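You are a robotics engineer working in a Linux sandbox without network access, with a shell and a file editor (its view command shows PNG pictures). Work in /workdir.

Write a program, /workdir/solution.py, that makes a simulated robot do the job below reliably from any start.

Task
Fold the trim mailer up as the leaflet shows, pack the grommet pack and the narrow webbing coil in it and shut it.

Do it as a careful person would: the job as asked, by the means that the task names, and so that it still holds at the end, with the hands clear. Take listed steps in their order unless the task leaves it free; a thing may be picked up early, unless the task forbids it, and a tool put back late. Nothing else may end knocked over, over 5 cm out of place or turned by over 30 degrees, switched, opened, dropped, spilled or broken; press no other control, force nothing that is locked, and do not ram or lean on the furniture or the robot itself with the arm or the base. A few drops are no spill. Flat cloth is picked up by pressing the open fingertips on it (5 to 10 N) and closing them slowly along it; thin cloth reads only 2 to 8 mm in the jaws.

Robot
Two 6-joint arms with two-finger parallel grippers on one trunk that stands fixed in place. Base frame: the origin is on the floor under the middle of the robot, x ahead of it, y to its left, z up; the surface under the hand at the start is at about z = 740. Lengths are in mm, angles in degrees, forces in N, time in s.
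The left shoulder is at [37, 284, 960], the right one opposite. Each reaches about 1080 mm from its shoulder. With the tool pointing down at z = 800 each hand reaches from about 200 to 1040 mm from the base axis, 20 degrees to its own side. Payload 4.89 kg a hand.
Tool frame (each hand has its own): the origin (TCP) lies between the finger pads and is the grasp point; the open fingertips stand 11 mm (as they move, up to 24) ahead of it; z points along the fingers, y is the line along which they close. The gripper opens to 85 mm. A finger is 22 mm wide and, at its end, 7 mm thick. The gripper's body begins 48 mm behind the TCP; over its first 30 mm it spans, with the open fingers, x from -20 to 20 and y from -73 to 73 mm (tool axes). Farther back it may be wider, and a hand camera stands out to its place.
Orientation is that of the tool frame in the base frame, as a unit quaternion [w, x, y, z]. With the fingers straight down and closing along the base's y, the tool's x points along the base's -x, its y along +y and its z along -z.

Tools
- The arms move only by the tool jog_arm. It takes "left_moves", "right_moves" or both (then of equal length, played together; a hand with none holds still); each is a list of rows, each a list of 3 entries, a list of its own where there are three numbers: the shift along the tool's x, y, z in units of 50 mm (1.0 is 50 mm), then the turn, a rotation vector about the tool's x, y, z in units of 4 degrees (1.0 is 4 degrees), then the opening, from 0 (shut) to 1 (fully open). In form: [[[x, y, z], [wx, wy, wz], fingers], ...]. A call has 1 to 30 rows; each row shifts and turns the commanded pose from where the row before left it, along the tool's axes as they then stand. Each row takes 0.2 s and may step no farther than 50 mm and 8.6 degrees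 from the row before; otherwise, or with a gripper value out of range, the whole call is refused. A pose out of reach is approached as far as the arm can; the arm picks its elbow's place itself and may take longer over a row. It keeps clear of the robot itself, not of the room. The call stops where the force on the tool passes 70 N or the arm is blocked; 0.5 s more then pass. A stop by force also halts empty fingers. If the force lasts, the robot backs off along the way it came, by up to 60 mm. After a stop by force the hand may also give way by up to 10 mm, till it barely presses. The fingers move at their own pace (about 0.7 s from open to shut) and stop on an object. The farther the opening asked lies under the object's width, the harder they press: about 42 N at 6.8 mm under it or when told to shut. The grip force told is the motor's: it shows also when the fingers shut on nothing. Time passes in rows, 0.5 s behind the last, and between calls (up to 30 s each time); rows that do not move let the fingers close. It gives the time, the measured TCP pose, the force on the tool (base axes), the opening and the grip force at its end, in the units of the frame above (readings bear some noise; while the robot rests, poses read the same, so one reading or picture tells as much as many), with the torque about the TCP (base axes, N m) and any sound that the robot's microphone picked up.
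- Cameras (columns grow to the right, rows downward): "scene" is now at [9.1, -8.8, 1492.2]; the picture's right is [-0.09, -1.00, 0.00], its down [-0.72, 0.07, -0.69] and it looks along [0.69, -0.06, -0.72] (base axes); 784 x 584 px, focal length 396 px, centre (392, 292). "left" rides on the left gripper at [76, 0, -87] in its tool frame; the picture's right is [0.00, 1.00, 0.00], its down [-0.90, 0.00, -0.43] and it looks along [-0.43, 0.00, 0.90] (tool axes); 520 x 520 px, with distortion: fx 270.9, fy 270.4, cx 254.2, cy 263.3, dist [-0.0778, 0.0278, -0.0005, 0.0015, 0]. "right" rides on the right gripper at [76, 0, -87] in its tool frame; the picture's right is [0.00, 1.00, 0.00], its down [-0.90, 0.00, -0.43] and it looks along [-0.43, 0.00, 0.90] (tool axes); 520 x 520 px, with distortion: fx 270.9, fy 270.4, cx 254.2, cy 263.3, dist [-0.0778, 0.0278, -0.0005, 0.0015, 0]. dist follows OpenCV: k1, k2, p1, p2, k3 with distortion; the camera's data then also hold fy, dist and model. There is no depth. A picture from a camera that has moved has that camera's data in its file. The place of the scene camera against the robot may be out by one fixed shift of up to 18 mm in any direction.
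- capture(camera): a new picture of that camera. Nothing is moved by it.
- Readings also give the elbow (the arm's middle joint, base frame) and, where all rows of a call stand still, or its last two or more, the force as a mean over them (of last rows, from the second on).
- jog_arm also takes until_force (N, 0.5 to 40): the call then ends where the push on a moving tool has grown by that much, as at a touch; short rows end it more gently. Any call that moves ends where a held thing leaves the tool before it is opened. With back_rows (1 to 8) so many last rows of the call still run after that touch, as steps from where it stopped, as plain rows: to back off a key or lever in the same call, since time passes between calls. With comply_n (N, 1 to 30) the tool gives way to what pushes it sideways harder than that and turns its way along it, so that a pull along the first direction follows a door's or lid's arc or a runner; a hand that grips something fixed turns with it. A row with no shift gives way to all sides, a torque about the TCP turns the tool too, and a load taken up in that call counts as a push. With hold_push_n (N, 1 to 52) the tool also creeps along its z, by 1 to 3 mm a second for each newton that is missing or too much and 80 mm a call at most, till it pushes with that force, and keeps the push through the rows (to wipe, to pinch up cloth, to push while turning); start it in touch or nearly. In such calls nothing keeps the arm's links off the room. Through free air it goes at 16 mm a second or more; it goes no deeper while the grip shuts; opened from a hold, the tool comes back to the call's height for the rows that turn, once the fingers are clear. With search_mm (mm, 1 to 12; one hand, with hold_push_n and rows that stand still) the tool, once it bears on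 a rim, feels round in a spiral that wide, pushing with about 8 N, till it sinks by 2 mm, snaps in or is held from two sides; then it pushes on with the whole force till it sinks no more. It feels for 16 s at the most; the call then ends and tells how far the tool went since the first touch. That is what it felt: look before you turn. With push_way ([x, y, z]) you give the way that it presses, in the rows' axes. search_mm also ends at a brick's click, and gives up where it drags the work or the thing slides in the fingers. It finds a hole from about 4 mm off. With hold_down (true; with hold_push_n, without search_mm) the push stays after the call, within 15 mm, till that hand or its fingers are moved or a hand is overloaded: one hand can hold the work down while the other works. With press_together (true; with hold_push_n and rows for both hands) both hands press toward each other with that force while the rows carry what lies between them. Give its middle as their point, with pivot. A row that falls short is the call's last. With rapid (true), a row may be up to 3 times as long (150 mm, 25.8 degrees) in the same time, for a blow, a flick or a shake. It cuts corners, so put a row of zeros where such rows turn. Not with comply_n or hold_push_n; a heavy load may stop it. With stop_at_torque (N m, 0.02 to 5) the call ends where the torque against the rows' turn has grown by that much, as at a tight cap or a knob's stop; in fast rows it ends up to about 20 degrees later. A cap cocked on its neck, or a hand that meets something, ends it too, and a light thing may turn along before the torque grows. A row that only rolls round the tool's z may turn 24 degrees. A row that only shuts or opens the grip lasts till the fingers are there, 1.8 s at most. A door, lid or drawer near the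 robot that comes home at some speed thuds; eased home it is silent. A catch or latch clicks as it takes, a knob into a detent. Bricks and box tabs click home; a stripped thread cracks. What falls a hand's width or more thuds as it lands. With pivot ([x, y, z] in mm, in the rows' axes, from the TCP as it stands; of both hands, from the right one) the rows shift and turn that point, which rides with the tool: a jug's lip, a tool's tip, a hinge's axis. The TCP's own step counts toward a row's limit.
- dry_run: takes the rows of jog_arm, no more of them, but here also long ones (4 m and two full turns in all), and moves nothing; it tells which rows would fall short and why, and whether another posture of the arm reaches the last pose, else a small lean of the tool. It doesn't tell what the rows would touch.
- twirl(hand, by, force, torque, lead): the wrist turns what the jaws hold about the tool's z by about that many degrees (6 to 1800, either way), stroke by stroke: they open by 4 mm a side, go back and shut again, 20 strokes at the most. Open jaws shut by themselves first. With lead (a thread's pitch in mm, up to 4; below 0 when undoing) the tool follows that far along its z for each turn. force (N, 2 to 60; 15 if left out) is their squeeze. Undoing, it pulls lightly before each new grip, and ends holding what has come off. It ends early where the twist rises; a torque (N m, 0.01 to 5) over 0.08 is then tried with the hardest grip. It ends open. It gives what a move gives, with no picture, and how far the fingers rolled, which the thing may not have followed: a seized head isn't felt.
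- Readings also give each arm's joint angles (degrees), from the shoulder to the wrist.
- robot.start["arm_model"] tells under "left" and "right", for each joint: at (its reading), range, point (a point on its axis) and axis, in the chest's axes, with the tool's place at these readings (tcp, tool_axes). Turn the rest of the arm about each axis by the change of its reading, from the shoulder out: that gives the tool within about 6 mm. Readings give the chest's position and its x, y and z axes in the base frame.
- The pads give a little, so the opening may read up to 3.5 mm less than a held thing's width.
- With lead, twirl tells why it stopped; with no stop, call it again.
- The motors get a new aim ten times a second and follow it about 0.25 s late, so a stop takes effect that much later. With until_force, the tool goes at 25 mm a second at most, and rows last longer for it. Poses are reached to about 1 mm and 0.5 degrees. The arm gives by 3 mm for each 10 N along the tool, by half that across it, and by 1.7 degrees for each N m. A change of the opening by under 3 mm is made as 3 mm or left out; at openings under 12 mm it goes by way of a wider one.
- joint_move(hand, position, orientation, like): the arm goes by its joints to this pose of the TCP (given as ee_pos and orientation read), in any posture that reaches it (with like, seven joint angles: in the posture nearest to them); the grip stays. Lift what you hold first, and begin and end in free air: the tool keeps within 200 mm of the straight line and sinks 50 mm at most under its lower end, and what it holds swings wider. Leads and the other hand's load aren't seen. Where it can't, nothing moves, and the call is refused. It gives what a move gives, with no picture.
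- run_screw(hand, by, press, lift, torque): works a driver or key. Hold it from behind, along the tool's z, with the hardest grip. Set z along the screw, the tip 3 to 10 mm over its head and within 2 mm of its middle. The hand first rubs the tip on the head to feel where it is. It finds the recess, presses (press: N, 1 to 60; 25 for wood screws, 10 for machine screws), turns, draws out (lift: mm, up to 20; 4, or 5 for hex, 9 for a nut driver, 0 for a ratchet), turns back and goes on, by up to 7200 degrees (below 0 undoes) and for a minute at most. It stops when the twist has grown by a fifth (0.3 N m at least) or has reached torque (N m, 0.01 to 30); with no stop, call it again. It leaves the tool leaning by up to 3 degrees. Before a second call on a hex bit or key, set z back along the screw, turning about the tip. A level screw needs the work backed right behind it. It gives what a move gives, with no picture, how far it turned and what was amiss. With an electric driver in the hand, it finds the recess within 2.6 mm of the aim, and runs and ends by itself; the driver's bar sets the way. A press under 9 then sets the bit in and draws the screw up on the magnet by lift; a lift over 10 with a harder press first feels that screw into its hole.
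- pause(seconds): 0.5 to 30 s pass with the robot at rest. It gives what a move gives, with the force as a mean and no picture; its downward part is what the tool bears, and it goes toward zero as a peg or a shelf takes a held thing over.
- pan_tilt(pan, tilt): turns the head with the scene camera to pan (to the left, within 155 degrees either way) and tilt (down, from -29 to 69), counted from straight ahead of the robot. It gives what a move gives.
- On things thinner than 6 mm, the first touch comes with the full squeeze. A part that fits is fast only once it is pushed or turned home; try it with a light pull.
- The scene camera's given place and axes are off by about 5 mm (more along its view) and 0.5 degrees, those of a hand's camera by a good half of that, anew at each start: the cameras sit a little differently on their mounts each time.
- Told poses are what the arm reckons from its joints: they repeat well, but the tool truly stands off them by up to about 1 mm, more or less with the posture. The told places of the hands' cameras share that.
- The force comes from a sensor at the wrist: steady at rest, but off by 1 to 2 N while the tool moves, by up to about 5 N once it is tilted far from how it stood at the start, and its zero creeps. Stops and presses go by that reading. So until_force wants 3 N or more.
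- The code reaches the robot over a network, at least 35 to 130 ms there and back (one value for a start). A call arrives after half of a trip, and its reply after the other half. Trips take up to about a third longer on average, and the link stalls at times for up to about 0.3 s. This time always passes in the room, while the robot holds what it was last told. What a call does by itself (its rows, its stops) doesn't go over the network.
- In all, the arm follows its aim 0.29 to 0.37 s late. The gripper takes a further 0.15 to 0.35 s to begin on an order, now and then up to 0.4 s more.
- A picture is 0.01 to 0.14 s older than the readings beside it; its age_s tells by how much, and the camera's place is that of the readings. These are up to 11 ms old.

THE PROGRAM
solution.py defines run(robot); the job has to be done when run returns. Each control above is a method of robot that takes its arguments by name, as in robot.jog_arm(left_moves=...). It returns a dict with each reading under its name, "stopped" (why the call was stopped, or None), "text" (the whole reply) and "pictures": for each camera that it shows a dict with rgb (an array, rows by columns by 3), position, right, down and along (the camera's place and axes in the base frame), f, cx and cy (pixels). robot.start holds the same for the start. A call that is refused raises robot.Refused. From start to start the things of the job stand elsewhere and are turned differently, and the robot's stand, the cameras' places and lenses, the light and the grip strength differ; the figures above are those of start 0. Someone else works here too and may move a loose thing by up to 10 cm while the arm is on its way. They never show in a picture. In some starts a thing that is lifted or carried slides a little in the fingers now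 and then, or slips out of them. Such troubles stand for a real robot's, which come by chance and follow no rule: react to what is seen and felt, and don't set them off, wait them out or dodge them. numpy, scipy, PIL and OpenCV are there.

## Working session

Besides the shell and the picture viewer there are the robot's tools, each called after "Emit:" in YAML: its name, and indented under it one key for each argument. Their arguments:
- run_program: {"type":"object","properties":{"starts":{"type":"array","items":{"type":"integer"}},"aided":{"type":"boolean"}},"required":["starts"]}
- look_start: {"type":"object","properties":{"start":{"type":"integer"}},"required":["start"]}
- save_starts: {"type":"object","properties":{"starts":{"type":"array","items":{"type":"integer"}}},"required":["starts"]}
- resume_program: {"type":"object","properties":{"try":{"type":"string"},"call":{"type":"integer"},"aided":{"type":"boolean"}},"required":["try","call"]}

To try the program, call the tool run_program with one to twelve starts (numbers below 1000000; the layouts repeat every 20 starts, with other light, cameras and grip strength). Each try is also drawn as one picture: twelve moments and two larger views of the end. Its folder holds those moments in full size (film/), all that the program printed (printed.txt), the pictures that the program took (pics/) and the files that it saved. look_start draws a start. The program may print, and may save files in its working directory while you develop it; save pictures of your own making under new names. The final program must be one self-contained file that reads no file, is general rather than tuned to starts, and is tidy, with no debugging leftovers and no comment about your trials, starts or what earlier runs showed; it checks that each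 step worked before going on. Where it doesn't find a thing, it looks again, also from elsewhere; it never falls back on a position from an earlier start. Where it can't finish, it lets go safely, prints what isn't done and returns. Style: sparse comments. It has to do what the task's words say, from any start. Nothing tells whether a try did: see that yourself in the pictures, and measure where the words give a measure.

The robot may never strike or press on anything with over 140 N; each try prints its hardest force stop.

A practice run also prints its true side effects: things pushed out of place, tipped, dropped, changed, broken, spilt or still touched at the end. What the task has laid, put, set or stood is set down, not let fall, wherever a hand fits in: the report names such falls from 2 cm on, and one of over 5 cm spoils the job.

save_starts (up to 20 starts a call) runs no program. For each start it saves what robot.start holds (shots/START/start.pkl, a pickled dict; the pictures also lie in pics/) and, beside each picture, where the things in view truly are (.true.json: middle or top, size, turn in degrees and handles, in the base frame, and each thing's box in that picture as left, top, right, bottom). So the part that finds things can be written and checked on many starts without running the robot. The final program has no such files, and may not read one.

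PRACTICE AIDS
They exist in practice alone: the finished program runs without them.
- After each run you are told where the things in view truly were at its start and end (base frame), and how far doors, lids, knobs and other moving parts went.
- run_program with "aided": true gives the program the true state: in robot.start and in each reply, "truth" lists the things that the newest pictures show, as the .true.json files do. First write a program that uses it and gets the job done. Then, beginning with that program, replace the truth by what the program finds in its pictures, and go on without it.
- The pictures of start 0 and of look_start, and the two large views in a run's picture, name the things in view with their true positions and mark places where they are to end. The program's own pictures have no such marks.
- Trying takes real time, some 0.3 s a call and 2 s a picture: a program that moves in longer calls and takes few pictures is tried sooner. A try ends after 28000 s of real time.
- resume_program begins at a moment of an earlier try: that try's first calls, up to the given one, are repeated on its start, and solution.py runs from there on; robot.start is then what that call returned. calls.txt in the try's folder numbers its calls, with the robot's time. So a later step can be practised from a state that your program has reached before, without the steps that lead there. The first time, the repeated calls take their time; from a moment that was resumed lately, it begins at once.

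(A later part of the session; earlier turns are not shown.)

Emit:
resume_program:
  try: "026_start10"
  call: 189
  aided: true

```text
start 10: the program crashed; ended at 339 s after 6 calls; force stops 0; side effects: none; picture: runs/033_start10/film.png
truly, at the start (base frame, mm): trim mailer middle [726.0, 7.0, 741.0], turned -100.0 degrees; grommet pack middle [918.0, -275.0, 748.0], turned -109.0 degrees; trim mailer inside top [730.0, 6.0, 743.0], turned -100.0 degrees; narrow webbing coil middle [861.0, 225.0, 748.0], turned -125.0 degrees; trim mailer left inner wall middle [757.0, 191.0, 741.0], turned to 0.0 degrees (shut 90.0, open 0.0); trim mailer left wall top middle [752.0, 159.0, 741.0], turned to 0.0 degrees (shut 90.0, open 0.0); trim mailer left front ear middle [662.0, 134.0, 741.0], turned to -0.0 degrees (shut 90.0, open 0.0); trim mailer left outer wall middle [746.0, 128.0, 741.0], turned to -0.0 degrees (shut 90.0, open 0.0); trim mailer left back ear middle [828.0, 106.0, 741.0], turned to 0.0 degrees (shut 90.0, open 0.0); trim mailer right inner wall middle [695.0, -177.0, 741.0], turned to 0.0 degrees (shut 90.0, open 0.0); trim mailer front wall middle [642.0, 21.0, 741.0], turned to 0.0 degrees (shut 90.0, open 0.0); trim mailer right wall top middle [700.0, -146.0, 741.0], turned to 0.0 degrees (shut 90.0, open 0.0); trim mailer right outer wall middle [705.0, -114.0, 741.0], turned to -0.0 degrees (shut 90.0, open 0.0); trim mailer left lid wing middle [911.0, 80.0, 741.0], turned to 0.0 degrees (shut 90.0, open 0.0); trim mailer right front ear middle [624.0, -92.0, 741.0], turned to -0.0 degrees (shut 90.0, open 0.0); trim mailer back wall middle [810.0, -8.0, 741.0], turned to -0.0 degrees (shut 90.0, open 0.0)
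truly, at the end (base frame, mm): trim mailer middle [651.0, 2.0, 741.0], turned -89.0 degrees; grommet pack middle [918.0, -275.0, 748.0], turned -109.0 degrees; trim mailer inside top [655.0, 2.0, 743.0], turned -89.0 degrees; narrow webbing coil middle [861.0, 225.0, 748.0], turned -125.0 degrees; trim mailer left lid wing middle [706.0, 106.0, 855.0], turned to 0.1 degrees (shut 90.0, open 0.0); trim mailer left wall top middle [649.0, 92.0, 800.0], turned to 89.4 degrees (shut 90.0, open 0.0); trim mailer left outer wall middle [649.0, 95.0, 771.0], turned to 89.5 degrees (shut 90.0, open 0.0); trim mailer left inner wall middle [649.0, 88.0, 771.0], turned to 89.9 degrees (shut 90.0, open 0.0); trim mailer right lid wing middle [711.0, -100.0, 855.0], turned to 1.1 degrees (shut 90.0, open 0.0); trim mailer tuck flap middle [709.0, 3.0, 935.0], turned to -0.0 degrees (shut 90.0, open 0.0); trim mailer lid middle [709.0, 3.0, 854.0], turned to 0.3 degrees (shut 90.0, open 0.0); leaflet middle [1125.0, -126.0, 873.0], turned -93.0 degrees; trim mailer right back ear middle [685.0, -88.0, 769.0], turned to 89.5 degrees (shut 90.0, open 0.0); trim mailer front wall middle [594.0, 1.0, 770.0], turned to 89.4 degrees (shut 90.0, open 0.0); trim mailer right wall top middle [653.0, -88.0, 799.0], turned to 92.0 degrees (shut 90.0, open 0.0); trim mailer back wall middle [708.0, 3.0, 771.0], turned to 89.4 degrees (shut 90.0, open 0.0)
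truly, parts that move: trim mailer left inner wall turns from 90 (shut) to 0 (open) degrees: 0 at the start, 0 to 89.9 on the way, 89.9 at the end; trim mailer left wall top turns from 90 (shut) to 0 (open) degrees: 0 at the start, 0 to 89.4 on the way, 89.4 at the end; trim mailer left front ear turns from 90 (shut) to 0 (open) degrees: -0 at the start, -0 to -0 on the way, -0 at the end; trim mailer left outer wall turns from 90 (shut) to 0 (open) degrees: -0 at the start, -0 to 89.5 on the way, 89.5 at the end; trim mailer left back ear turns from 90 (shut) to 0 (open) degrees: 0 at the start, 0 to 89.5 on the way, 89.5 at the end; trim mailer right inner wall turns from 90 (shut) to 0 (open) degrees: 0 at the start, 0 to 87.3 on the way, 87.3 at the end; trim mailer front wall turns from 90 (shut) to 0 (open) degrees: 0 at the start, 0 to 89.4 on the way, 89.4 at the end; trim mailer right wall top turns from 90 (shut) to 0 (open) degrees: 0 at the start, 0 to 92 on the way, 92 at the end
336.4 located [651.6   1.7] -88.6 {'lid': 2} 358 0.999 0.979 | F=89 LBe=90 Li=90 Lo=90 Lt=89 Ri=87 Ro=90 Rt=92 | 651,2 y-89 | L(0,0,0) R(-0,1,-0)   
Traceback (most recent call last):
  File "solution.py", line 1263, in run
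    try: f(job, job.rig)
         ~^^^^^^^^^^^^^^
  File "solution.py", line 1288, in run
    job.finish()
    ~~~~~~~~~~^^
  File "solution.py", line 1226, in finish
    self.pack(article)
    ~~~~~~~~~^^^^^^^^^
  File "solution.py", line 1090, in pack
    side, lean = self.pick(article)
                 ~~~~~~~~~^^^^^^^^^
  File "solution.py", line 1019, in pick
    self.note('over', side, article.name, place.origin, seen and (seen.origin, round(seen.yaw)))
    ~~~~~~~~~^^^^^^^^^^^^^^^^^^^^^^^^^^^^^^^^^^^^^^^^^^^^^^^^^^^^^^^^^^^^^^^^^^^^^^^^^^^^^^^^^^^
  File "solution.py", line 1257, in <lambda>
    Job.note = lambda self, tag='', side=None, *more: tr(self.rig, tag + ''.join(' %s' % m for m in more), side, self.box)
                                                                         ~~~~~~~^^^^^^^^^^^^^^^^^^^^^^^^^
  File "solution.py", line 1257, in <genexpr>
    Job.note = lambda self, tag='', side=None, *more: tr(self.rig, tag + ''.join(' %s' % m for m in more), side, self.box)
                                                                                 ~~~~~~^~~
TypeError: not all arguments converted during string formatting
```

```bash
cd /workdir; ls; ls src dev runs; wc -l src/*.py dev/tail.py; cat dev/build.sh; cat dev/tail.py; cat dev/e1.py
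```

```text
__pycache__
all.png
dev
pics
runs
shots
solution.py
src
start0
z.png
z2.png
dev:
build.sh
e1.py
lib0.py
model.py
p1.py
p2.py
sh.py
t1.py
t10.py
t11.py
t12.py
t13.py
t14.py
t2.py
t3.py
t4.py
t5.py
t6.py
t7.py
t8.py
t9.py
tail.py
v.py
vis0.py

runs:
002_start0
003_start0
004_start5
005_start5
006_start5
007_start5
008_start5
009_start5
010_start5
011_start5
012_start5
013_start10
013_start15
014_start10
015_start10
016_start10
017_start10
018_start10
019_start10
020_start10
021_start10
022_start10
023_start10
024_start10
025_start10
026_start10
027_start10
028_start10
029_start10
030_start10
031_start10
032_start10
033_start10

src:
a_geom.py
b_sight.py
c_rig.py
d_job.py
e_fold.py
f_pack.py
g_shut.py
h_run.py
  168 src/a_geom.py
  242 src/b_sight.py
  127 src/c_rig.py
  194 src/d_job.py
  244 src/e_fold.py
  130 src/f_pack.py
   87 src/g_shut.py
   46 src/h_run.py
   43 dev/tail.py
 1281 total
#!/bin/bash
# usage: build.sh [dev tail]
cd /workdir
cat src/[a-z]_*.py > solution.py
[ -n "$1" ] && cat dev/tail.py "$1" >> solution.py
python3 -m py_compile solution.py


import time
np.set_printoptions(suppress=True, precision=1, linewidth=170)
SHORT = {'left': 'L', 'right': 'R', 'front': 'F', 'back': 'B', 'outer': 'o', 'inner': 'i', 'wall': '', 'top': 't', 'ear': 'e', 'lid': 'lid', 'wing': 'wg', 'flap': ''}
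def T(rig): return {t['name']: t for t in rig.reading.get('truth') or []}
def tr(rig, tag='', side=None, F=None):
    D = T(rig)
    s = ' '.join(''.join(SHORT.get(w, w) for w in n.split()[2:]) + '=%d' % round(t['now']) for n, t in sorted(D.items()) if 'now' in t and abs(t['now']) > 1.4)
    m = D.get('trim mailer')
    m = '%s y%d%s' % (','.join('%d' % a for a in m['centre'][:2]), m['yaw'], ' t%d' % m['tilt'] if m['tilt'] else '') if m else ''
    ax = F.axes if F else np.eye(3)
    f = ' '.join('%s(%s)' % ('LR'[k > 0], ','.join('%.0f' % a for a in rig.force(k) @ ax)) for k in SIDES)
    snd = [l for l in rig.reading['text'].split('\n') if 'sound' in l.lower() or 'click' in l.lower()]
    print('%5.1f %s | %s | %s | %s' % (rig.reading['time_s'], tag, s, m, f), (F.local(rig.pose(side).tip()) if F else rig.pose(side).tcp) if side else '', snd or '', rig.reading['stopped'] and rig.reading['stopped'][:50] or '')
def true_frame(rig, z=740.):
    m = T(rig)['trim mailer']
    return Frame([*m['centre'][:2], z], m['yaw'])
Job.note = lambda self, tag='', side=None, *more: tr(self.rig, tag + ''.join(' %s' % m for m in more), side, self.box)
def state(job):
    print('STATE job.box = Frame(%s, %.2f); job.bench = Frame(%s, %.2f); job.level = %s' % (np.round(job.box.origin, 1).tolist(), job.box.yaw, np.round(job.bench.origin, 1).tolist(), job.bench.yaw, {k: round(float(v), 1) for k, v in job.level.items()}), '; job.rig.mounts.update({%s})' % ', '.join('%r: vec(*%s)' % (k, np.round(v, 2).tolist()) for k, v in job.rig.mounts.items() if v.any()))
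def guarded(f):
    def run(robot):
        job = Job(robot)
        try: f(job, job.rig)
        except Failure as e: print('FAILURE', e); job.note('fail')
    return run
def s10(job):
    job.box = Frame([638.9, 0.4, 739.9], -90.30); job.bench = Frame([555.1, 0.0, 739.9], -89.52); job.level = {-1: 740.1, 1: 739.9} ; job.rig.mounts.update({'left': vec(*[0.49, 0.46, 4.65, -0.14, 0.16, 0.29]), 'right': vec(*[1.42, -1.44, 2.16, -0.2, -0.14, -0.12])})
def need(rig, name, lo):
    t = T(rig).get('trim mailer ' + name)
    if t and t['now'] < lo: raise Failure('%s only %.0f' % (name, t['now']))
BOXED = {'back':89,'front':89,**{(w+' ear',s):90 for w in('front','back') for s in SIDES},**{(n,s):90 for n in('outer','top','inner') for s in SIDES}}
import pickle
COUNT = [0]
def dump(self, views, frame, angles):
    COUNT[0] += 1
    D = T(self.rig)
    pickle.dump(dict(t=self.rig.reading['time_s'], views=[(v.name, v.mount.copy(), v.rgb.astype(np.uint8), v.place, v.axes, v.focal, v.centre, v.dist) for v in views], frame=(frame.origin, frame.yaw), prior=(self.box.origin, self.box.yaw), angles=dict(angles), expect=dict(self.angles), truth=D), open('loc%03d.pkl' % self.rig.reading['time_s'], 'wb'))
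Job.dump = dump
def items(rig):
    D = T(rig)
    return ' '.join('%s%s y%d t%d' % (n[:4], [int(a) for a in D[n]['centre']], D[n]['yaw'], D[n]['tilt']) for n in ('grommet pack', 'narrow webbing coil') if n in D)

@guarded
def run(job, rig):
    s10(job)
    job.box = Frame([651, 2., 739.9], -89.)
    job.angles = dict(BOXED)
    job.finish()
    print(items(rig))
```

```bash
cd /workdir; cat src/a_geom.py src/b_sight.py
```

```text
"""Folds a roll-end mailer from its flat blank, packs two articles in it and shuts it."""
from collections import Counter, namedtuple

import cv2
import numpy as np
from scipy.optimize import least_squares
from scipy.spatial.transform import Rotation

LEFT, RIGHT = -1, 1
SIDES = {LEFT: 'left', RIGHT: 'right'}
UP = np.array([0., 0., 1.])
OPEN = 85.
CARD = 2.8


class Failure(Exception):
    pass


def vec(*a):
    return np.array(a, float)


def unit(a):
    a = np.asarray(a, float)
    return a / np.linalg.norm(a)


def sind(a):
    return np.sin(np.radians(a))


def cosd(a):
    return np.cos(np.radians(a))


def wrap(a, period=360.):
    return (a + period / 2) % period - period / 2


def sweep(start, end, step):
    return np.linspace(start, end, int(abs(end - start) / step - 1e-6) + 2)[1:]


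def spin(axis, angle):
    return Rotation.from_rotvec(unit(axis) * np.radians(angle)).as_matrix()


def turn_between(a, b):
    return Rotation.from_matrix(a.T @ b).as_rotvec()


def heading(angle):
    return vec(cosd(angle), sind(angle), 0)


def attitude(lean=(1, 0), tilt=0., camera=(0, -1)):
    """Tool axes, the wrist leaning by tilt toward lean and the camera on the side named."""
    upright = np.column_stack([unit([*camera, 0]), np.cross(-UP, unit([*camera, 0])), -UP])
    return spin(np.cross(UP, [*lean, 0]), tilt) @ upright


def leaning(side, tilt, toward=0., roll=None):
    """The wrist leaning out to one side, swung toward the back by toward; the camera in front."""
    roll = toward if roll is None else roll
    return attitude((side * cosd(toward), sind(toward)), tilt, (side * sind(roll), -cosd(roll)))


def tip_reach(gap):
    """How far the fingertips stand ahead of the TCP."""
    return np.sqrt(57.5 ** 2 - (gap / 2 - 5.7) ** 2) - 33.


class Pose(namedtuple('Pose', 'tcp rot gap')):
    def shifted(self, shift):
        return self._replace(tcp=self.tcp + shift)

    def tip(self, finger=0):
        return self.tcp + self.rot @ [0, finger * self.gap / 2, tip_reach(self.gap)]


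class Frame:
    """A place on the bench. For the mailer: u to the right, v toward the lid, z up from the bench."""

    def __init__(self, origin, yaw):
        self.origin, self.yaw = np.array(origin, float), wrap(yaw)
        self.axes = spin(UP, yaw)

    def point(self, p):
        return self.origin + np.asarray(p, float) @ self.axes.T

    def local(self, p):
        return (np.asarray(p, float) - self.origin) @ self.axes

    def pose(self, tip, rot, gap=0., finger=0):
        """The pose that puts the point between the fingertips, or the tip of one pad, at tip."""
        rot = self.axes @ rot
        return Pose(self.point(tip) - rot @ [0, finger * gap / 2, tip_reach(gap)], rot, gap)


# The die cut: each panel's parent, a point and the way of its crease, and its outline.
WALL_V, LID_V, TUCK_V = 56.4, 114., 223.8
OUTER_U, TOP_U, INNER_U, END_U, EAR_U, WING_U = 93.4, 151.3, 158.1, 212., 89.9, 81.9
RIM_Z = 60.7


def mirrored(half):
    return half + [(-u, v) for u, v in half[::-1]]


def die_cut():
    panels = {
        'base': (None, None, None, mirrored([(OUTER_U, -WALL_V), (OUTER_U, WALL_V)])),
        'front': ('base', (0, -WALL_V), (-1, 0), mirrored(
            [(EAR_U, -WALL_V), (EAR_U, -113), (10.5, -113), (9, -107.5), (4.5, -103.5)])),
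        'back': ('base', (0, WALL_V), (1, 0), mirrored([(EAR_U, WALL_V), (EAR_U, LID_V)])),
        'lid': ('back', (0, LID_V), (1, 0), mirrored([(WING_U, LID_V), (WING_U, TUCK_V)])),
        'tuck': ('lid', (0, TUCK_V), (1, 0), mirrored(
            [(76.5, TUCK_V), (76.5, 254), (74, 264), (66, 272), (56, 275)])),
    }
    ear = [(EAR_U, 59), (137, 59), (141, 63), (141, 95.5), (116, 109), (EAR_U, 111)]
    for s in (LEFT, RIGHT):
        def add(name, parent, u, outline):
            panels[name, s] = (parent, (s * u, 0), (0, -s), [(s * a, b) for a, b in outline])
        add('front ear', 'front', EAR_U, [(u, -v) for u, v in ear])
        add('back ear', 'back', EAR_U, ear)
        add('outer', 'base', OUTER_U, [(OUTER_U, -57), (TOP_U, -57), (TOP_U, 57), (OUTER_U, 57)])
        add('top', ('outer', s), TOP_U, [(TOP_U, -53), (INNER_U, -53), (INNER_U, 53), (TOP_U, 53)])
        add('inner', ('top', s), INNER_U, [
            (INNER_U, -53), (END_U, -49.8), (END_U, -40), (215, -38), (215, -21), (END_U, -19),
            (END_U, 19), (215, 21), (215, 38), (END_U, 40), (END_U, 49.8), (INNER_U, 53)])
        add('wing', 'lid', WING_U, [(WING_U, 116.5), (89, 118), (97, 123), (107, 133), (118, 147),
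                                    (129.5, 164), (129.5, 200), (WING_U, 216.5)])
    return panels


PANELS = die_cut()


def fold(angles):
    """For each panel the turn and shift that take its flat place to its folded one."""
    placed = {}
    for name, (parent, point, way, _) in PANELS.items():
        if parent is None:
            placed[name] = np.eye(3), vec(0, 0, CARD / 2)
            continue
        rot, shift = placed[parent]
        bend, point = spin([*way, 0], angles.get(name, 0.)), vec(*point, 0)
        placed[name] = rot @ bend, shift + rot @ (point - bend @ point)
    return placed


def outlines(angles):
    return {name: np.pad(PANELS[name][3], ((0, 0), (0, 1))) @ rot.T + shift
            for name, (rot, shift) in fold(angles).items()}


def spot_on(panel, spot, angles):
    """Where a point of the flat blank lies once folded, and how its panel is turned."""
    rot, shift = fold(angles)[panel]
    return rot @ vec(*spot, 0) + shift, rot


def standoff(rot, normal, finger=0):
    """How far from a face the tip of one pad, or of both when shut, is as the finger touches it."""
    corners = [(x * a, y * b, z) for x, y, z in ((11, 7, 0), (7.5, 12.5, -7), (11, 7, -10))
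               for a in (1, -1) for b in ((0, finger) if finger else (1, -1))]
    return -(corners @ rot.T @ normal).min()


# ---------------------------------------------------------------- pictures

class View:
    """One picture. mount corrects the camera's told place: a shift and a turn in its own axes."""

    def __init__(self, name, shot, mount):
        self.name, self.mount = name, mount
        self.rgb = np.asarray(shot['rgb'])[..., :3].astype(np.float32)
        self.place = np.array(shot['position'], float)
        self.axes = Rotation.from_matrix(np.column_stack(
            [shot['right'], shot['down'], shot['along']])).as_matrix()
        self.focal = vec(shot['f'], shot.get('fy') or shot['f'])
        self.centre = vec(shot['cx'], shot['cy'])
        self.dist = np.zeros(5) if shot.get('dist') is None else np.array(shot['dist'], float)
        self.warmth = self.rgb[..., 0] - self.rgb[..., 2]
        red, green, blue = cv2.split(cv2.GaussianBlur(self.rgb, (0, 0), .7))
        hue, sat, val = cv2.split(cv2.cvtColor(cv2.merge([red, green, blue]) / 255, cv2.COLOR_RGB2HSV))
        self.bench = (hue > 170) & (hue < 250) & (sat > .05) & (val > .2)
        self.dark = val < .2
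        pack = (hue < 70) & (hue + 22 * sat > 57.5) & (hue > 42) & (sat > .22) & (val > .35)
        coil = ((hue > 350) | (hue < 29)) & (sat > .58) & (val > .28)
        card = (hue > 22) & (hue < 50) & (sat > .17) & (val > .25) & ~pack & ~coil
        self.masks = {'card': card, 'pack': pack, 'coil': coil}

    def eye(self):
        return self.place + self.axes @ self.mount[:3]

    def project(self, points):
        axes = self.axes @ Rotation.from_rotvec(np.radians(self.mount[3:])).as_matrix()
        seen = (np.asarray(points, float) - self.eye()) @ axes
        depth = np.maximum(seen[..., 2], 20.)
        x, y = np.clip(seen[..., 0] / depth, -3, 3), np.clip(seen[..., 1] / depth, -3, 3)
        k1, k2, p1, p2, k3 = self.dist
        r = x * x + y * y
        gain = 1 + r * (k1 + r * (k2 + r * k3))
        bent = np.stack([x * gain + 2 * p1 * x * y + p2 * (r + 2 * x * x),
                         y * gain + 2 * p2 * x * y + p1 * (r + 2 * y * y)], -1)
        return self.centre + self.focal * bent

    def inside(self, pixels, margin=0):
        size = vec(*self.warmth.shape[::-1])
        return ((pixels >= margin) & (pixels <= size - 1 - margin)).all(-1)

    def sample(self, image, pixels):
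        where = pixels.astype(np.float32).reshape(len(pixels), -1, 2)
        return cv2.remap(image.astype(np.float32), where, None, cv2.INTER_LINEAR).reshape(pixels.shape[:-1])

    def chart(self, image, xs, ys, z):
        """The image laid onto a level plane; rows run along x, columns along y."""
        grid = np.stack(np.broadcast_arrays(xs[:, None], ys[None, :], z), -1)
        return self.sample(image, self.project(grid))

    def paint(self, solids):
        mask = np.zeros(self.warmth.shape, np.uint8)
        for top, bottom in solids:
            a, b = (np.round(self.project(face) * 8).astype(np.int32) for face in (top, bottom))
            sides = np.stack([a, np.roll(a, 1, 0), np.roll(b, 1, 0), b], 1)
            for face in [a, b, *sides]:
                cv2.fillPoly(mask, [face], 1, shift=3)
        return mask


def densify(outline, step):
    """Points along a closed outline, with the way it runs at each, clear of its corners."""
    points, ways = [], []
    for a, b in zip(np.array(outline, float), np.roll(np.array(outline, float), -1, 0)):
        n = int(np.linalg.norm(b - a) / step)
        points += [a + (b - a) * (k + .5) / n for k in range(n)]
        ways += [unit(b - a)] * n
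    return np.pad(points, ((0, 0), (0, 1))), np.pad(ways, ((0, 0), (0, 1)))


RIMS = {name: densify(panel[3], 5.) for name, panel in PANELS.items()}
RIM_PANEL = [name for name, (points, _) in RIMS.items() for _ in points]


def card_rims(frame, angles):
    """Points on the middle of every card edge, with the edge's way and the panel's normal."""
    points, ways, normals = [], [], []
    for name, (rot, shift) in fold(angles).items():
        points.append(RIMS[name][0] @ rot.T + shift)
        ways.append(RIMS[name][1] @ rot.T)
        normals.append(np.tile(rot[:, 2], (len(points[-1]), 1)))
    return frame.point(np.vstack(points)), np.vstack(ways) @ frame.axes.T, np.vstack(normals) @ frame.axes.T


def card_solids(frame, angles):
    placed = fold(angles)
    return [tuple(frame.point(outline + s * CARD / 2 * placed[name][0][:, 2]) for s in (1, -1))
            for name, outline in outlines(angles).items()]


def find_edges(view, pixels, outward, reach):
    """Along each outward line, where the warm card gives way to the blue bench."""
    steps = np.arange(-reach - 3, reach + 3.01, .5)
    line = pixels[:, None] + outward[:, None] * steps[None, :, None]
    warmth = view.sample(view.warmth, line)
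    bench, card = view.sample(view.bench, line), view.sample(view.masks['card'], line)
    drop = (warmth[:, 4:-8] - warmth[:, 8:-4]) * (bench[:, 12:] > .5) * (card[:, :-12] > .5)
    best = np.argmax(drop * (1 - .3 * np.abs(steps[6:-6]) / reach), 1)
    rows = np.arange(len(pixels))
    window = warmth[rows[:, None], best[:, None] + np.arange(13)]
    high, low = window[:, :2].mean(1), window[:, -2:].mean(1)
    share = np.clip((window - low[:, None]) / np.maximum(high - low, 1)[:, None], 0, 1)
    return steps[best] - .25 + share.sum(1) / 2, (drop[rows, best] > 15) & (high - low > 30)


def match_outline(view, frame, angles, reach):
    """Pairs the model's outline against the bench with the one in the picture."""
    points, ways, normals = card_rims(frame, angles)
    middle = view.project(points)
    along = view.project(points + ways) - middle
    across = along[:, ::-1] * [1, -1] / np.maximum(np.linalg.norm(along, axis=1), 1e-6)[:, None]
    model = view.paint(card_solids(frame, angles))
    thick = ((view.project(points + normals * CARD / 2) - middle) * across).sum(1)
    clear = np.abs(thick)[:, None] + 2.
    covered = [view.sample(model, middle + s * across * clear) > .5 for s in (1, -1)]
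    side = np.where(covered[0], -1, 1)
    face, outward = np.where(thick * side > 0, CARD / 2, -CARD / 2), across * side[:, None]
    pixels = view.project(points + normals * face[:, None])
    keep = np.flatnonzero((covered[0] != covered[1]) & view.inside(pixels, 5)
                          & (view.sample(model, pixels + 4 * outward) < .5))
    if not len(keep):
        return keep, face[keep], outward[keep], pixels[keep]
    offset, found = find_edges(view, pixels[keep], outward[keep], reach)
    keep = keep[found]
    return keep, face[keep], outward[keep], pixels[keep] + outward[keep] * offset[found, None]


def fit_card(views, frame, angles, loose=(), calibrate=(), reaches=(10, 5, 3)):
    """Fits the mailer's place, the loose creases and the named cameras' mounts to the pictures.

    Returns the frame, the angles and, for each panel, how many edge points agree.
    """
    mounts = list({view.name: view.mount for view in views if view.name in calibrate}.values())
    start = np.concatenate([frame.origin[:2], [frame.yaw], [angles.get(n, 0.) for n in loose], *mounts])
    spread = np.concatenate([[30, 30, 10], [20] * len(loose), [3, 3, 6, .4, .4, .4] * len(mounts)])
    prior = np.where(np.arange(len(start)) < 3 + len(loose), start, 0.)

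    def state(x):
        for k, mount in enumerate(mounts):
            mount[:] = x[3 + len(loose) + 6 * k:][:6]
        return Frame([x[0], x[1], frame.origin[2]], x[2]), {**angles, **dict(zip(loose, x[3:]))}

    def misses(x, matches):
        points, _, normals = card_rims(*state(x))
        return np.concatenate([
            ((view.project(points[keep] + normals[keep] * face[:, None]) - found) * outward).sum(1)
            for view, (keep, face, outward, found) in zip(views, matches)])

    x = start
    for reach in reaches:
        matches = [match_outline(view, *state(x), reach) for view in views]
        x = least_squares(lambda y: np.r_[misses(y, matches), (y - prior) / spread], x, loss='soft_l1',
                          f_scale=reach / 6, x_scale=spread, max_nfev=12).x
    good = np.concatenate([match[0] for match in matches])[np.abs(misses(x, matches)) < 1.3]
    return (*state(x), Counter(RIM_PANEL[k] for k in good))


def filling(views, frame, angles):
    """The share of the model's shape that shows card, of all that shows card or bench."""
    card = bench = 1
    for view in views:
        model = cv2.erode(view.paint(card_solids(frame, angles)), np.ones((3, 3), np.uint8)) > 0
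        card, bench = card + view.masks['card'][model].sum(), bench + view.bench[model].sum()
    return card / (card + bench)


def search_card(view, frame, angles, turns=range(0, 360, 4)):
    """The rough place of the mailer anywhere on the bench, and how well it matches there."""
    cell, half, z, eye = 4., 100, frame.origin[2], view.eye()
    xs, ys = np.arange(100, 1450, cell), np.arange(-850, 850, cell)
    votes = view.chart(view.masks['card'], xs, ys, z) - view.chart(view.bench, xs, ys, z)
    best = (-np.inf,)
    for turn in turns:
        shape = np.zeros((2 * half + 1,) * 2, np.uint8)
        for outline in outlines(angles).values():
            rays = Frame(frame.origin, frame.yaw + turn).point(outline) - eye
            shadow = eye + rays * (z - eye[2]) / rays[:, 2:] - frame.origin
            cv2.fillPoly(shape, [np.round(shadow[:, 1::-1] / cell + half).astype(np.int32)], 1)
        ring = cv2.dilate(shape, np.ones((13, 13), np.uint8)) - shape
        pattern = (shape / shape.sum() - ring / ring.sum()).astype(np.float32)
        _, score, _, (col, row) = cv2.minMaxLoc(cv2.matchTemplate(votes, pattern, cv2.TM_CCORR))
        best = max(best, (score / 2, xs[row + half], ys[col + half], frame.yaw + turn))
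    return Frame([best[1], best[2], z], best[3]), best[0]


Article = namedtuple('Article', 'name mask width length height slot')
ARTICLES = (Article('grommet pack', 'pack', 52., 80., 17., RIGHT),
            Article('webbing coil', 'coil', 56., 56., 16., LEFT))


def find_article(view, article, z, slack):
    """The place of an article lying flat at height z, with u across its width, if all of it shows."""
    cell = 3.
    xs, ys = np.arange(500., 1120., cell), np.arange(-660., 660., cell)
    seen = (view.chart(view.masks[article.mask], xs, ys, z + article.height) > .5).astype(np.uint8)
    seen = cv2.morphologyEx(seen, cv2.MORPH_OPEN, np.ones((2, 2), np.uint8))
    _, labels, stats, centres = cv2.connectedComponentsWithStats(cv2.dilate(seen, np.ones((3, 3), np.uint8)))
    for k in 1 + np.argsort(-stats[1:, cv2.CC_STAT_AREA])[:3]:
        window = np.arange(-75., 75.)
        near_x, near_y = xs[0] + cell * centres[k, 1] + window, ys[0] + cell * centres[k, 0] + window
        blob = cv2.remap((labels == k).astype(np.uint8), *np.float32(np.meshgrid(
            (near_y - ys[0]) / cell, (near_x - xs[0]) / cell)), cv2.INTER_NEAREST)
        rows, cols = np.nonzero(blob & (view.chart(view.masks[article.mask], near_x, near_y, z + article.height) > .5))
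        if len(rows) < 600:
            continue
        # The footprint is what the silhouette covers at the height of both the top and the bottom.
        top = cv2.convexHull(np.float32(np.c_[near_x[rows], near_y[cols]]))[:, 0]
        eye = view.eye()
        bottom = np.float32(eye[:2] + (top - eye[:2]) * (eye[2] - z) / (eye[2] - z - article.height))
        area, foot = cv2.intersectConvexConvex(top, bottom)
        if area < 600:
            continue
        centre, size, yaw = cv2.minAreaRect(foot)
        if np.abs(np.sort(size) - (article.width, article.length)).max() < slack:
            return Frame([*centre, z], yaw + 90 * (size[0] > size[1]))
    return None


def find_bench_edge(view, blank):
    """The near edge of the bench top, as a frame on it with v pointing inward."""
    xs, ys, z = np.arange(380., 760.), np.arange(-400., 401., 6.), blank.origin[2]
    warmth, bench = view.chart(view.warmth, xs, ys, z), view.chart(view.bench, xs, ys, z) > .5
    if bench.sum() < 500:
        return None
    blue = (bench & (warmth < np.median(warmth[bench]) / 2)).astype(np.float32)
    hidden = cv2.dilate(view.paint(card_solids(blank, {})) | view.dark, np.ones((9, 9), np.uint8))
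    other = (1 - blue) * view.chart(1 - hidden, xs, ys, z)
    before, after = cv2.blur(other, (1, 21))[:-22], cv2.blur(blue, (1, 21))[22:]
    rows = np.argmax(before + after, 0)
    sure = (before + after).max(0) > 1.8
    x, y = xs[rows[sure] + 11], ys[sure]
    if len(x) < 15:
        return None
    near = np.percentile(x, 30)
    line = least_squares(lambda p: p[0] + p[1] * y - x, [near, 0.], loss='cauchy', f_scale=2.)
    if (np.abs(line.fun) < 4).sum() < 15:
        return None
    return Frame([line.x[0], 0, z], -90 - np.degrees(np.arctan(line.x[1])))
```

```bash
cd /workdir; cat src/c_rig.py src/d_job.py
```

```text
# ---------------------------------------------------------------- the robot

DOWN = np.diag([-1., 1., -1.])


def split_turn(rot):
    """The tool's lean off the vertical, and its roll away from camera-toward-the-robot."""
    axis = np.cross(-UP, rot[:, 2])
    lean = axis / max(np.linalg.norm(axis), 1e-9) * np.arccos(np.clip(-rot[2, 2], -1, 1))
    level = Rotation.from_rotvec(-lean).as_matrix() @ rot
    return np.r_[lean, np.arctan2(-level[1, 0], -level[0, 0])]


def join_turn(turn):
    return Rotation.from_rotvec(turn[:3]).as_matrix() @ spin(UP, np.degrees(turn[3])) @ DOWN


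def glide(start, goal, step):
    """Poses along a straight line; the wrist never rolls round by the far side."""
    a, b = split_turn(start.rot), split_turn(goal.rot)
    count = int(max(np.linalg.norm(goal.tcp - start.tcp) / step - 1e-6, 0)) + 1
    while True:
        poses = [Pose(start.tcp + (goal.tcp - start.tcp) * t, join_turn(a + (b - a) * t), goal.gap)
                 for t in np.linspace(0, 1, count + 1)]
        if all(np.linalg.norm(turn_between(p.rot, q.rot)) < np.radians(8.4) for p, q in zip(poses, poses[1:])):
            return poses[1:]
        count += 1


class Rig:
    def __init__(self, robot):
        self.robot, self.reading = robot, robot.start
        self.mounts = {name: np.zeros(6) for name in ('scene', 'left', 'right')}
        self.aim = {side: self.pose(side) for side in SIDES}
        self.zero = {side: np.zeros(3) for side in SIDES}
        self.clicks = 0

    def read(self, side, what):
        return np.array(self.reading[f'{SIDES[side]}_{what}'], float)

    def pose(self, side):
        rot = Rotation.from_quat(np.roll(self.read(side, 'orientation'), -1)).as_matrix()
        return Pose(self.read(side, 'ee_pos'), rot, float(np.clip(self.read(side, 'width'), 0, OPEN)))

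    def width(self, side):
        return float(self.read(side, 'width'))

    def force(self, side):
        return self.read(side, 'wrist_force') - self.zero[side]

    def tare(self, side):
        self.zero[side] = self.read(side, 'wrist_force')

    def rebase(self, side):
        self.aim[side] = self.pose(side)._replace(gap=self.aim[side].gap)

    def wait(self, seconds):
        while seconds > 0:
            self.reading = self.robot.pause(seconds=float(np.clip(seconds, .5, 30)))
            seconds -= 30

    def look(self, camera):
        name = SIDES.get(camera, camera)
        return View(name, self.robot.capture(camera=name)['pictures'][name], self.mounts[name])

    def play(self, paths, **options):
        """Runs one row for each pose. Returns why the robot stopped early, if it did."""
        length = max(map(len, paths.values()))
        paths = {side: path + path[-1:] * (length - len(path)) for side, path in paths.items()}
        for first in range(0, length, 30):
            moves = {}
            for side, path in paths.items():
                rows = moves[SIDES[side] + '_moves'] = []
                for pose in path[first:first + 30]:
                    last, self.aim[side] = self.aim[side], pose
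                    rows.append([((pose.tcp - last.tcp) @ last.rot / 50).tolist(),
                                 (np.degrees(turn_between(last.rot, pose.rot)) / 4).tolist(),
                                 float(np.clip(pose.gap / OPEN, 0, 1))])
            self.reading = self.robot.jog_arm(**moves, **options)
            self.clicks += self.reading['text'].count('click')
            if self.reading['stopped']:
                for side in paths:
                    self.rebase(side)
                return self.reading['stopped']
        return None

    def path(self, side, poses, step):
        ends = [self.aim[side], *poses]
        return [pose for a, b in zip(ends, ends[1:]) for pose in glide(a, b, step)]

    def push(self, side, *poses, step=12., **options):
        """A move in touch with the work."""
        return self.play({side: self.path(side, poses, step)}, **options)

    def travel(self, goals, step=48.):
        """A move of one hand or both through free air."""
        stopped = self.play({side: self.path(side, poses, step) for side, poses in goals.items()})
        if stopped and 'left the tool' in stopped:
            stopped = self.play({side: self.path(side, poses, step) for side, poses in goals.items()})
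        for side, poses in goals.items():
            self.rebase(side)
            self.tare(side)
            if stopped or np.linalg.norm(self.aim[side].tcp - poses[-1].tcp) > 20:
                raise Failure(f'the {SIDES[side]} hand did not get where it was sent ({stopped})')

    def move(self, side, *poses, step=48.):
        self.travel({side: poses}, step)

    def grip(self, side, gap):
        self.play({side: [self.aim[side]._replace(gap=gap)]})
        return self.width(side)

    def feel(self, side, shift, step=2., newtons=4.):
        """Moves on until something is touched."""
        return bool(self.push(side, self.aim[side].shifted(shift), step=step, until_force=newtons))

    def bear(self, side, load, slack=3., tries=3):
        """Leans on what the fingers touch with this force, by the arm's own give."""
        for _ in range(tries):
            missing = load + self.force(side)
            if np.linalg.norm(missing) < slack:
                break
            rot = self.aim[side].rot
            self.push(side, self.aim[side].shifted(rot @ (missing @ rot * [.2, .2, .33])), step=4.)
        return -self.force(side) @ unit(load)


# ---------------------------------------------------------------- the job

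BENCH_Z = 740.
BENCH_DEPTH = 390.
OVERHANG = 32.
SETTLE = 8.
GRIP_Z = 7.5
BLANK = np.vstack(list(outlines({}).values()))
NOOK = vec(141, 57, 0)

Flap = namedtuple('Flap', 'panel spot outward crease gap')


def rolled(angle):
    """The fingers straight down, the camera turned this far from the front toward the right."""
    return attitude(camera=(sind(angle), -cosd(angle)))


def in_reach(side, point, slack=0.):
    return np.hypot(point[0] - 60, point[1] + side * 420) < 880 + slack


class Job:
    def __init__(self, robot):
        self.rig = Rig(robot)
        self.box, self.bench, self.holder = Frame([700, 0, BENCH_Z], 0), None, None
        self.angles, self.level, self.places, self.packed = {}, {}, {}, []

    def rest_pose(self, side):
        return Frame([430, 0, BENCH_Z], -90).pose((side * 450, 0, 270), rolled(0), OPEN)

    def look_over(self):
        """A picture from the head, which also tells where the articles now lie."""
        view = self.rig.look('scene')
        for article in ARTICLES:
            self.places[article] = find_article(view, article, self.box.origin[2], 14) or self.places.get(article)
        return view

    def find_blank(self):
        rig = self.rig
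        rig.travel({side: [self.rest_pose(side)] for side in SIDES})
        for pan, tilt in ((0, 46), (12, 50), (-12, 42)):
            rig.reading = rig.robot.pan_tilt(pan=pan, tilt=tilt)
            view = self.look_over()
            frame, score = search_card(view, self.box, {})
            if score > .65:
                self.box = fit_card([view], frame, {}, reaches=(6, 4, 3))[0]
                return view
        raise Failure('the blank was not found')

    def view_blank(self, roll, height):
        middle = self.box.point((0, 30, 0))
        over = Frame([min(middle[0], 740), np.clip(middle[1], -120, 120), middle[2]], -90)
        self.rig.travel({side: [over.pose((side * 140, 0, height), attitude(
            (side, 0), 12, (side * sind(roll), -cosd(roll))))] for side in SIDES})
        return [self.rig.look(side) for side in SIDES]

    def survey_blank(self):
        """Looks at the flat blank from above and notes where it and the bench edge are."""
        for roll, height in ((-15, 190), (-15, 230), (20, 260)):
            views = self.view_blank(roll, height)
            frame, score = max((search_card(view, self.box, {}) for view in views), key=lambda found: found[1])
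            frame, _, support = fit_card(views, frame, {}, calibrate=SIDES.values())
            for view in views:
                self.bench = self.bench or find_bench_edge(view, frame)
            if score > .4 and sum(support.values()) > 180:
                self.box = frame
                if self.bench:
                    return views
            else:
                self.find_blank()
        raise Failure('the blank was not seen clearly from above')

    def work_place(self):
        return Frame(self.bench.point((0, 113 - OVERHANG, 0)), self.bench.yaw)

    def blank_way(self, turn):
        """The blank's places as it turns and goes to the front edge, clear of the back of the bench."""
        def home(yaw):
            depths = (BLANK @ spin(UP, yaw - self.bench.yaw).T)[:, 1]
            return vec(0, min(-OVERHANG - depths.min(), BENCH_DEPTH - depths.max(), 135), 0)
        away = self.bench.local(self.box.origin) - home(self.box.yaw)
        count = int(max(abs(turn) / 6, np.linalg.norm(away) / 12, 2)) + 1
        return [Frame(self.bench.point(home(self.box.yaw + turn * t) + away * (1 - t) ** 2), self.box.yaw + turn * t)
                for t in np.linspace(0, 1, count + 1)]

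    def plan_shift(self):
        """Picks two opposite nooks of the blank, one for each hand, and the way they can take it."""
        wanted, plans = wrap(self.bench.yaw - self.box.yaw), []
        for signs in ((1, 1, 0), (1, -1, 0), (-1, 1, 0), (-1, -1, 0)):
            nooks = {side: side * NOOK * signs for side in SIDES}
            slant = wrap(self.box.yaw + 90 + np.degrees(np.arctan2(*nooks[RIGHT][1::-1])))
            turn = np.clip(slant + wanted, -72, 72) - slant
            way = self.blank_way(turn)
            if abs(slant) < 75 and abs(turn) > min(abs(wanted), 15) - 1e-3 and all(
                    in_reach(side, place.point(nooks[side] * 1.15)) for side in SIDES for place in way):
                plans.append((abs(turn) - abs(slant + turn / 2) / 100, nooks, way, turn))
        return max(plans, key=lambda plan: plan[0])[1:] if plans else None

    def touch_down(self, side, pose, *before):
        self.rig.move(side, *before, pose.shifted(6 * UP))
        if not self.rig.feel(side, -14 * UP):
            raise Failure('the fingers touched nothing where they were to press')

    def draw_nearer(self):
        """Slides the blank toward the robot under a fingertip."""
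        rig, side = self.rig, RIGHT if self.box.origin[1] < 0 else LEFT
        pose = Frame(self.box.origin, -90).pose((0, 0, CARD), attitude((0, -1), 25))
        rig.move(-side, self.rest_pose(-side))
        self.touch_down(side, pose, pose.shifted(60 * UP))
        rig.bear(side, -9 * UP, tries=1)
        pull = 110 * unit(self.work_place().origin - self.box.origin)
        rig.push(side, rig.aim[side].shifted(pull), step=10.)
        rig.move(side, rig.aim[side].shifted(40 * UP))
        self.box = Frame(self.box.origin + .6 * pull, self.box.yaw)

    def shift_blank(self, nooks, way, turn):
        """Steers the blank between two fingertips set on the bench beside it."""
        rig = self.rig
        quarter = round(wrap(self.bench.yaw - self.box.yaw - turn / 2) / 90)
        half = vec(11, 7, 0) if quarter % 2 else vec(7, 11, 0)

        def pose(side, place, play, z):
            tip = nooks[side] + np.sign(nooks[side]) * (half + play)
            return place.pose(tip + (z - place.origin[2]) * UP, rolled(90 * quarter))
        z = self.box.origin[2]
        rig.travel({side: [pose(side, way[0], 8, z + height) for height in (70, 7)] for side in SIDES})
        if filling([rig.look(side) for side in SIDES], self.box, {}) < .96:
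            return rig.travel({side: [rig.aim[side].shifted(60 * UP)] for side in SIDES})
        for side in SIDES:
            on_bench = self.bench.local(rig.aim[side].tip())[1] > 10
            if side not in self.level and on_bench and rig.feel(side, -14 * UP):
                self.level[side] = rig.pose(side).tip()[2]
        if not self.level:
            raise Failure('the bench top was not felt')
        self.bench.origin[2] = z = min(self.level.values())
        low = {side: min(self.level.get(side, z), z + 1.5) + .5 for side in SIDES}
        rig.play({side: rig.path(side, [pose(side, way[0], 8, low[side])]
                                 + [pose(side, place, 1.5, low[side]) for place in way], 50.) for side in SIDES})
        rig.travel({side: [pose(side, way[-1], 4, z + height) for height in (2, 40)] for side in SIDES})
        self.box = Frame([*way[-1].origin[:2], z], way[-1].yaw)

    def line_up(self):
        """Brings the blank square to the front edge of the bench, its front wall overhanging."""
        scene, rough = self.find_blank(), self.box
        for attempt in range(10):
            views = self.survey_blank()
            if not attempt and np.linalg.norm(self.box.origin - rough.origin) < 40:
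                scene.mount[:3] += (self.box.origin - rough.origin) @ scene.axes
            self.note('surveyed', None, self.box.origin, round(self.box.yaw, 1))
            if self.clear_way(self.blank_way(wrap(self.bench.yaw - self.box.yaw))):
                continue
            off = self.work_place().local(self.box.origin)
            if self.level and abs(off[0]) < 20 and abs(off[1]) < 6 and abs(wrap(self.box.yaw - self.bench.yaw)) < 3:
                views += self.view_blank(80, 170)
                self.box, _, support = fit_card(views, self.box, {}, calibrate=SIDES.values())
                self.note('calibrated', None, sum(support.values()), filling(views, self.box, {}))
                if sum(support.values()) > 300 and filling(views, self.box, {}) > .97:
                    return
            elif plan := self.plan_shift():
                self.shift_blank(*plan)
            else:
                self.draw_nearer()
        raise Failure('the blank could not be lined up')

    def standby(self, side):
        return self.box.pose((side * 240, -40, 150), leaning(side, 15))

    def stand_by(self):
        """Takes the hands that hold nothing to where they see the mailer; returns which they are."""
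        free = [side for side in SIDES if side != self.holder]
        goals = {side: [self.standby(side)] for side in free
                 if np.linalg.norm(self.rig.aim[side].tcp - self.standby(side).tcp) > 15}
        if goals:
            self.rig.travel(goals)
        return free

    def locate(self, *loose):
        """Finds the mailer anew, with the true angles of the loose creases."""
        for _ in range(3):
            views = [self.rig.look(side) for side in self.stand_by()]
            scene = self.look_over()
            frame, angles, support = fit_card(views, self.box, self.angles, loose)
            self.note('located', None, frame.origin[:2], round(frame.yaw, 1), {k: round(angles[k]) for k in loose},
                      sum(support.values()), round(filling(views, frame, angles), 3), round(filling([scene], frame, angles), 3))
            self.dump(views + [scene], frame, angles)
            if sum(support.values()) > 25 * len(views) and filling(views, frame, angles) > .9:
                self.box, self.angles = frame, angles
                return
            self.unpin()
            self.box = search_card(scene, self.box, self.angles, range(-45, 46, 3))[0]
        raise Failure('the mailer was not seen in the shape it should have')
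```

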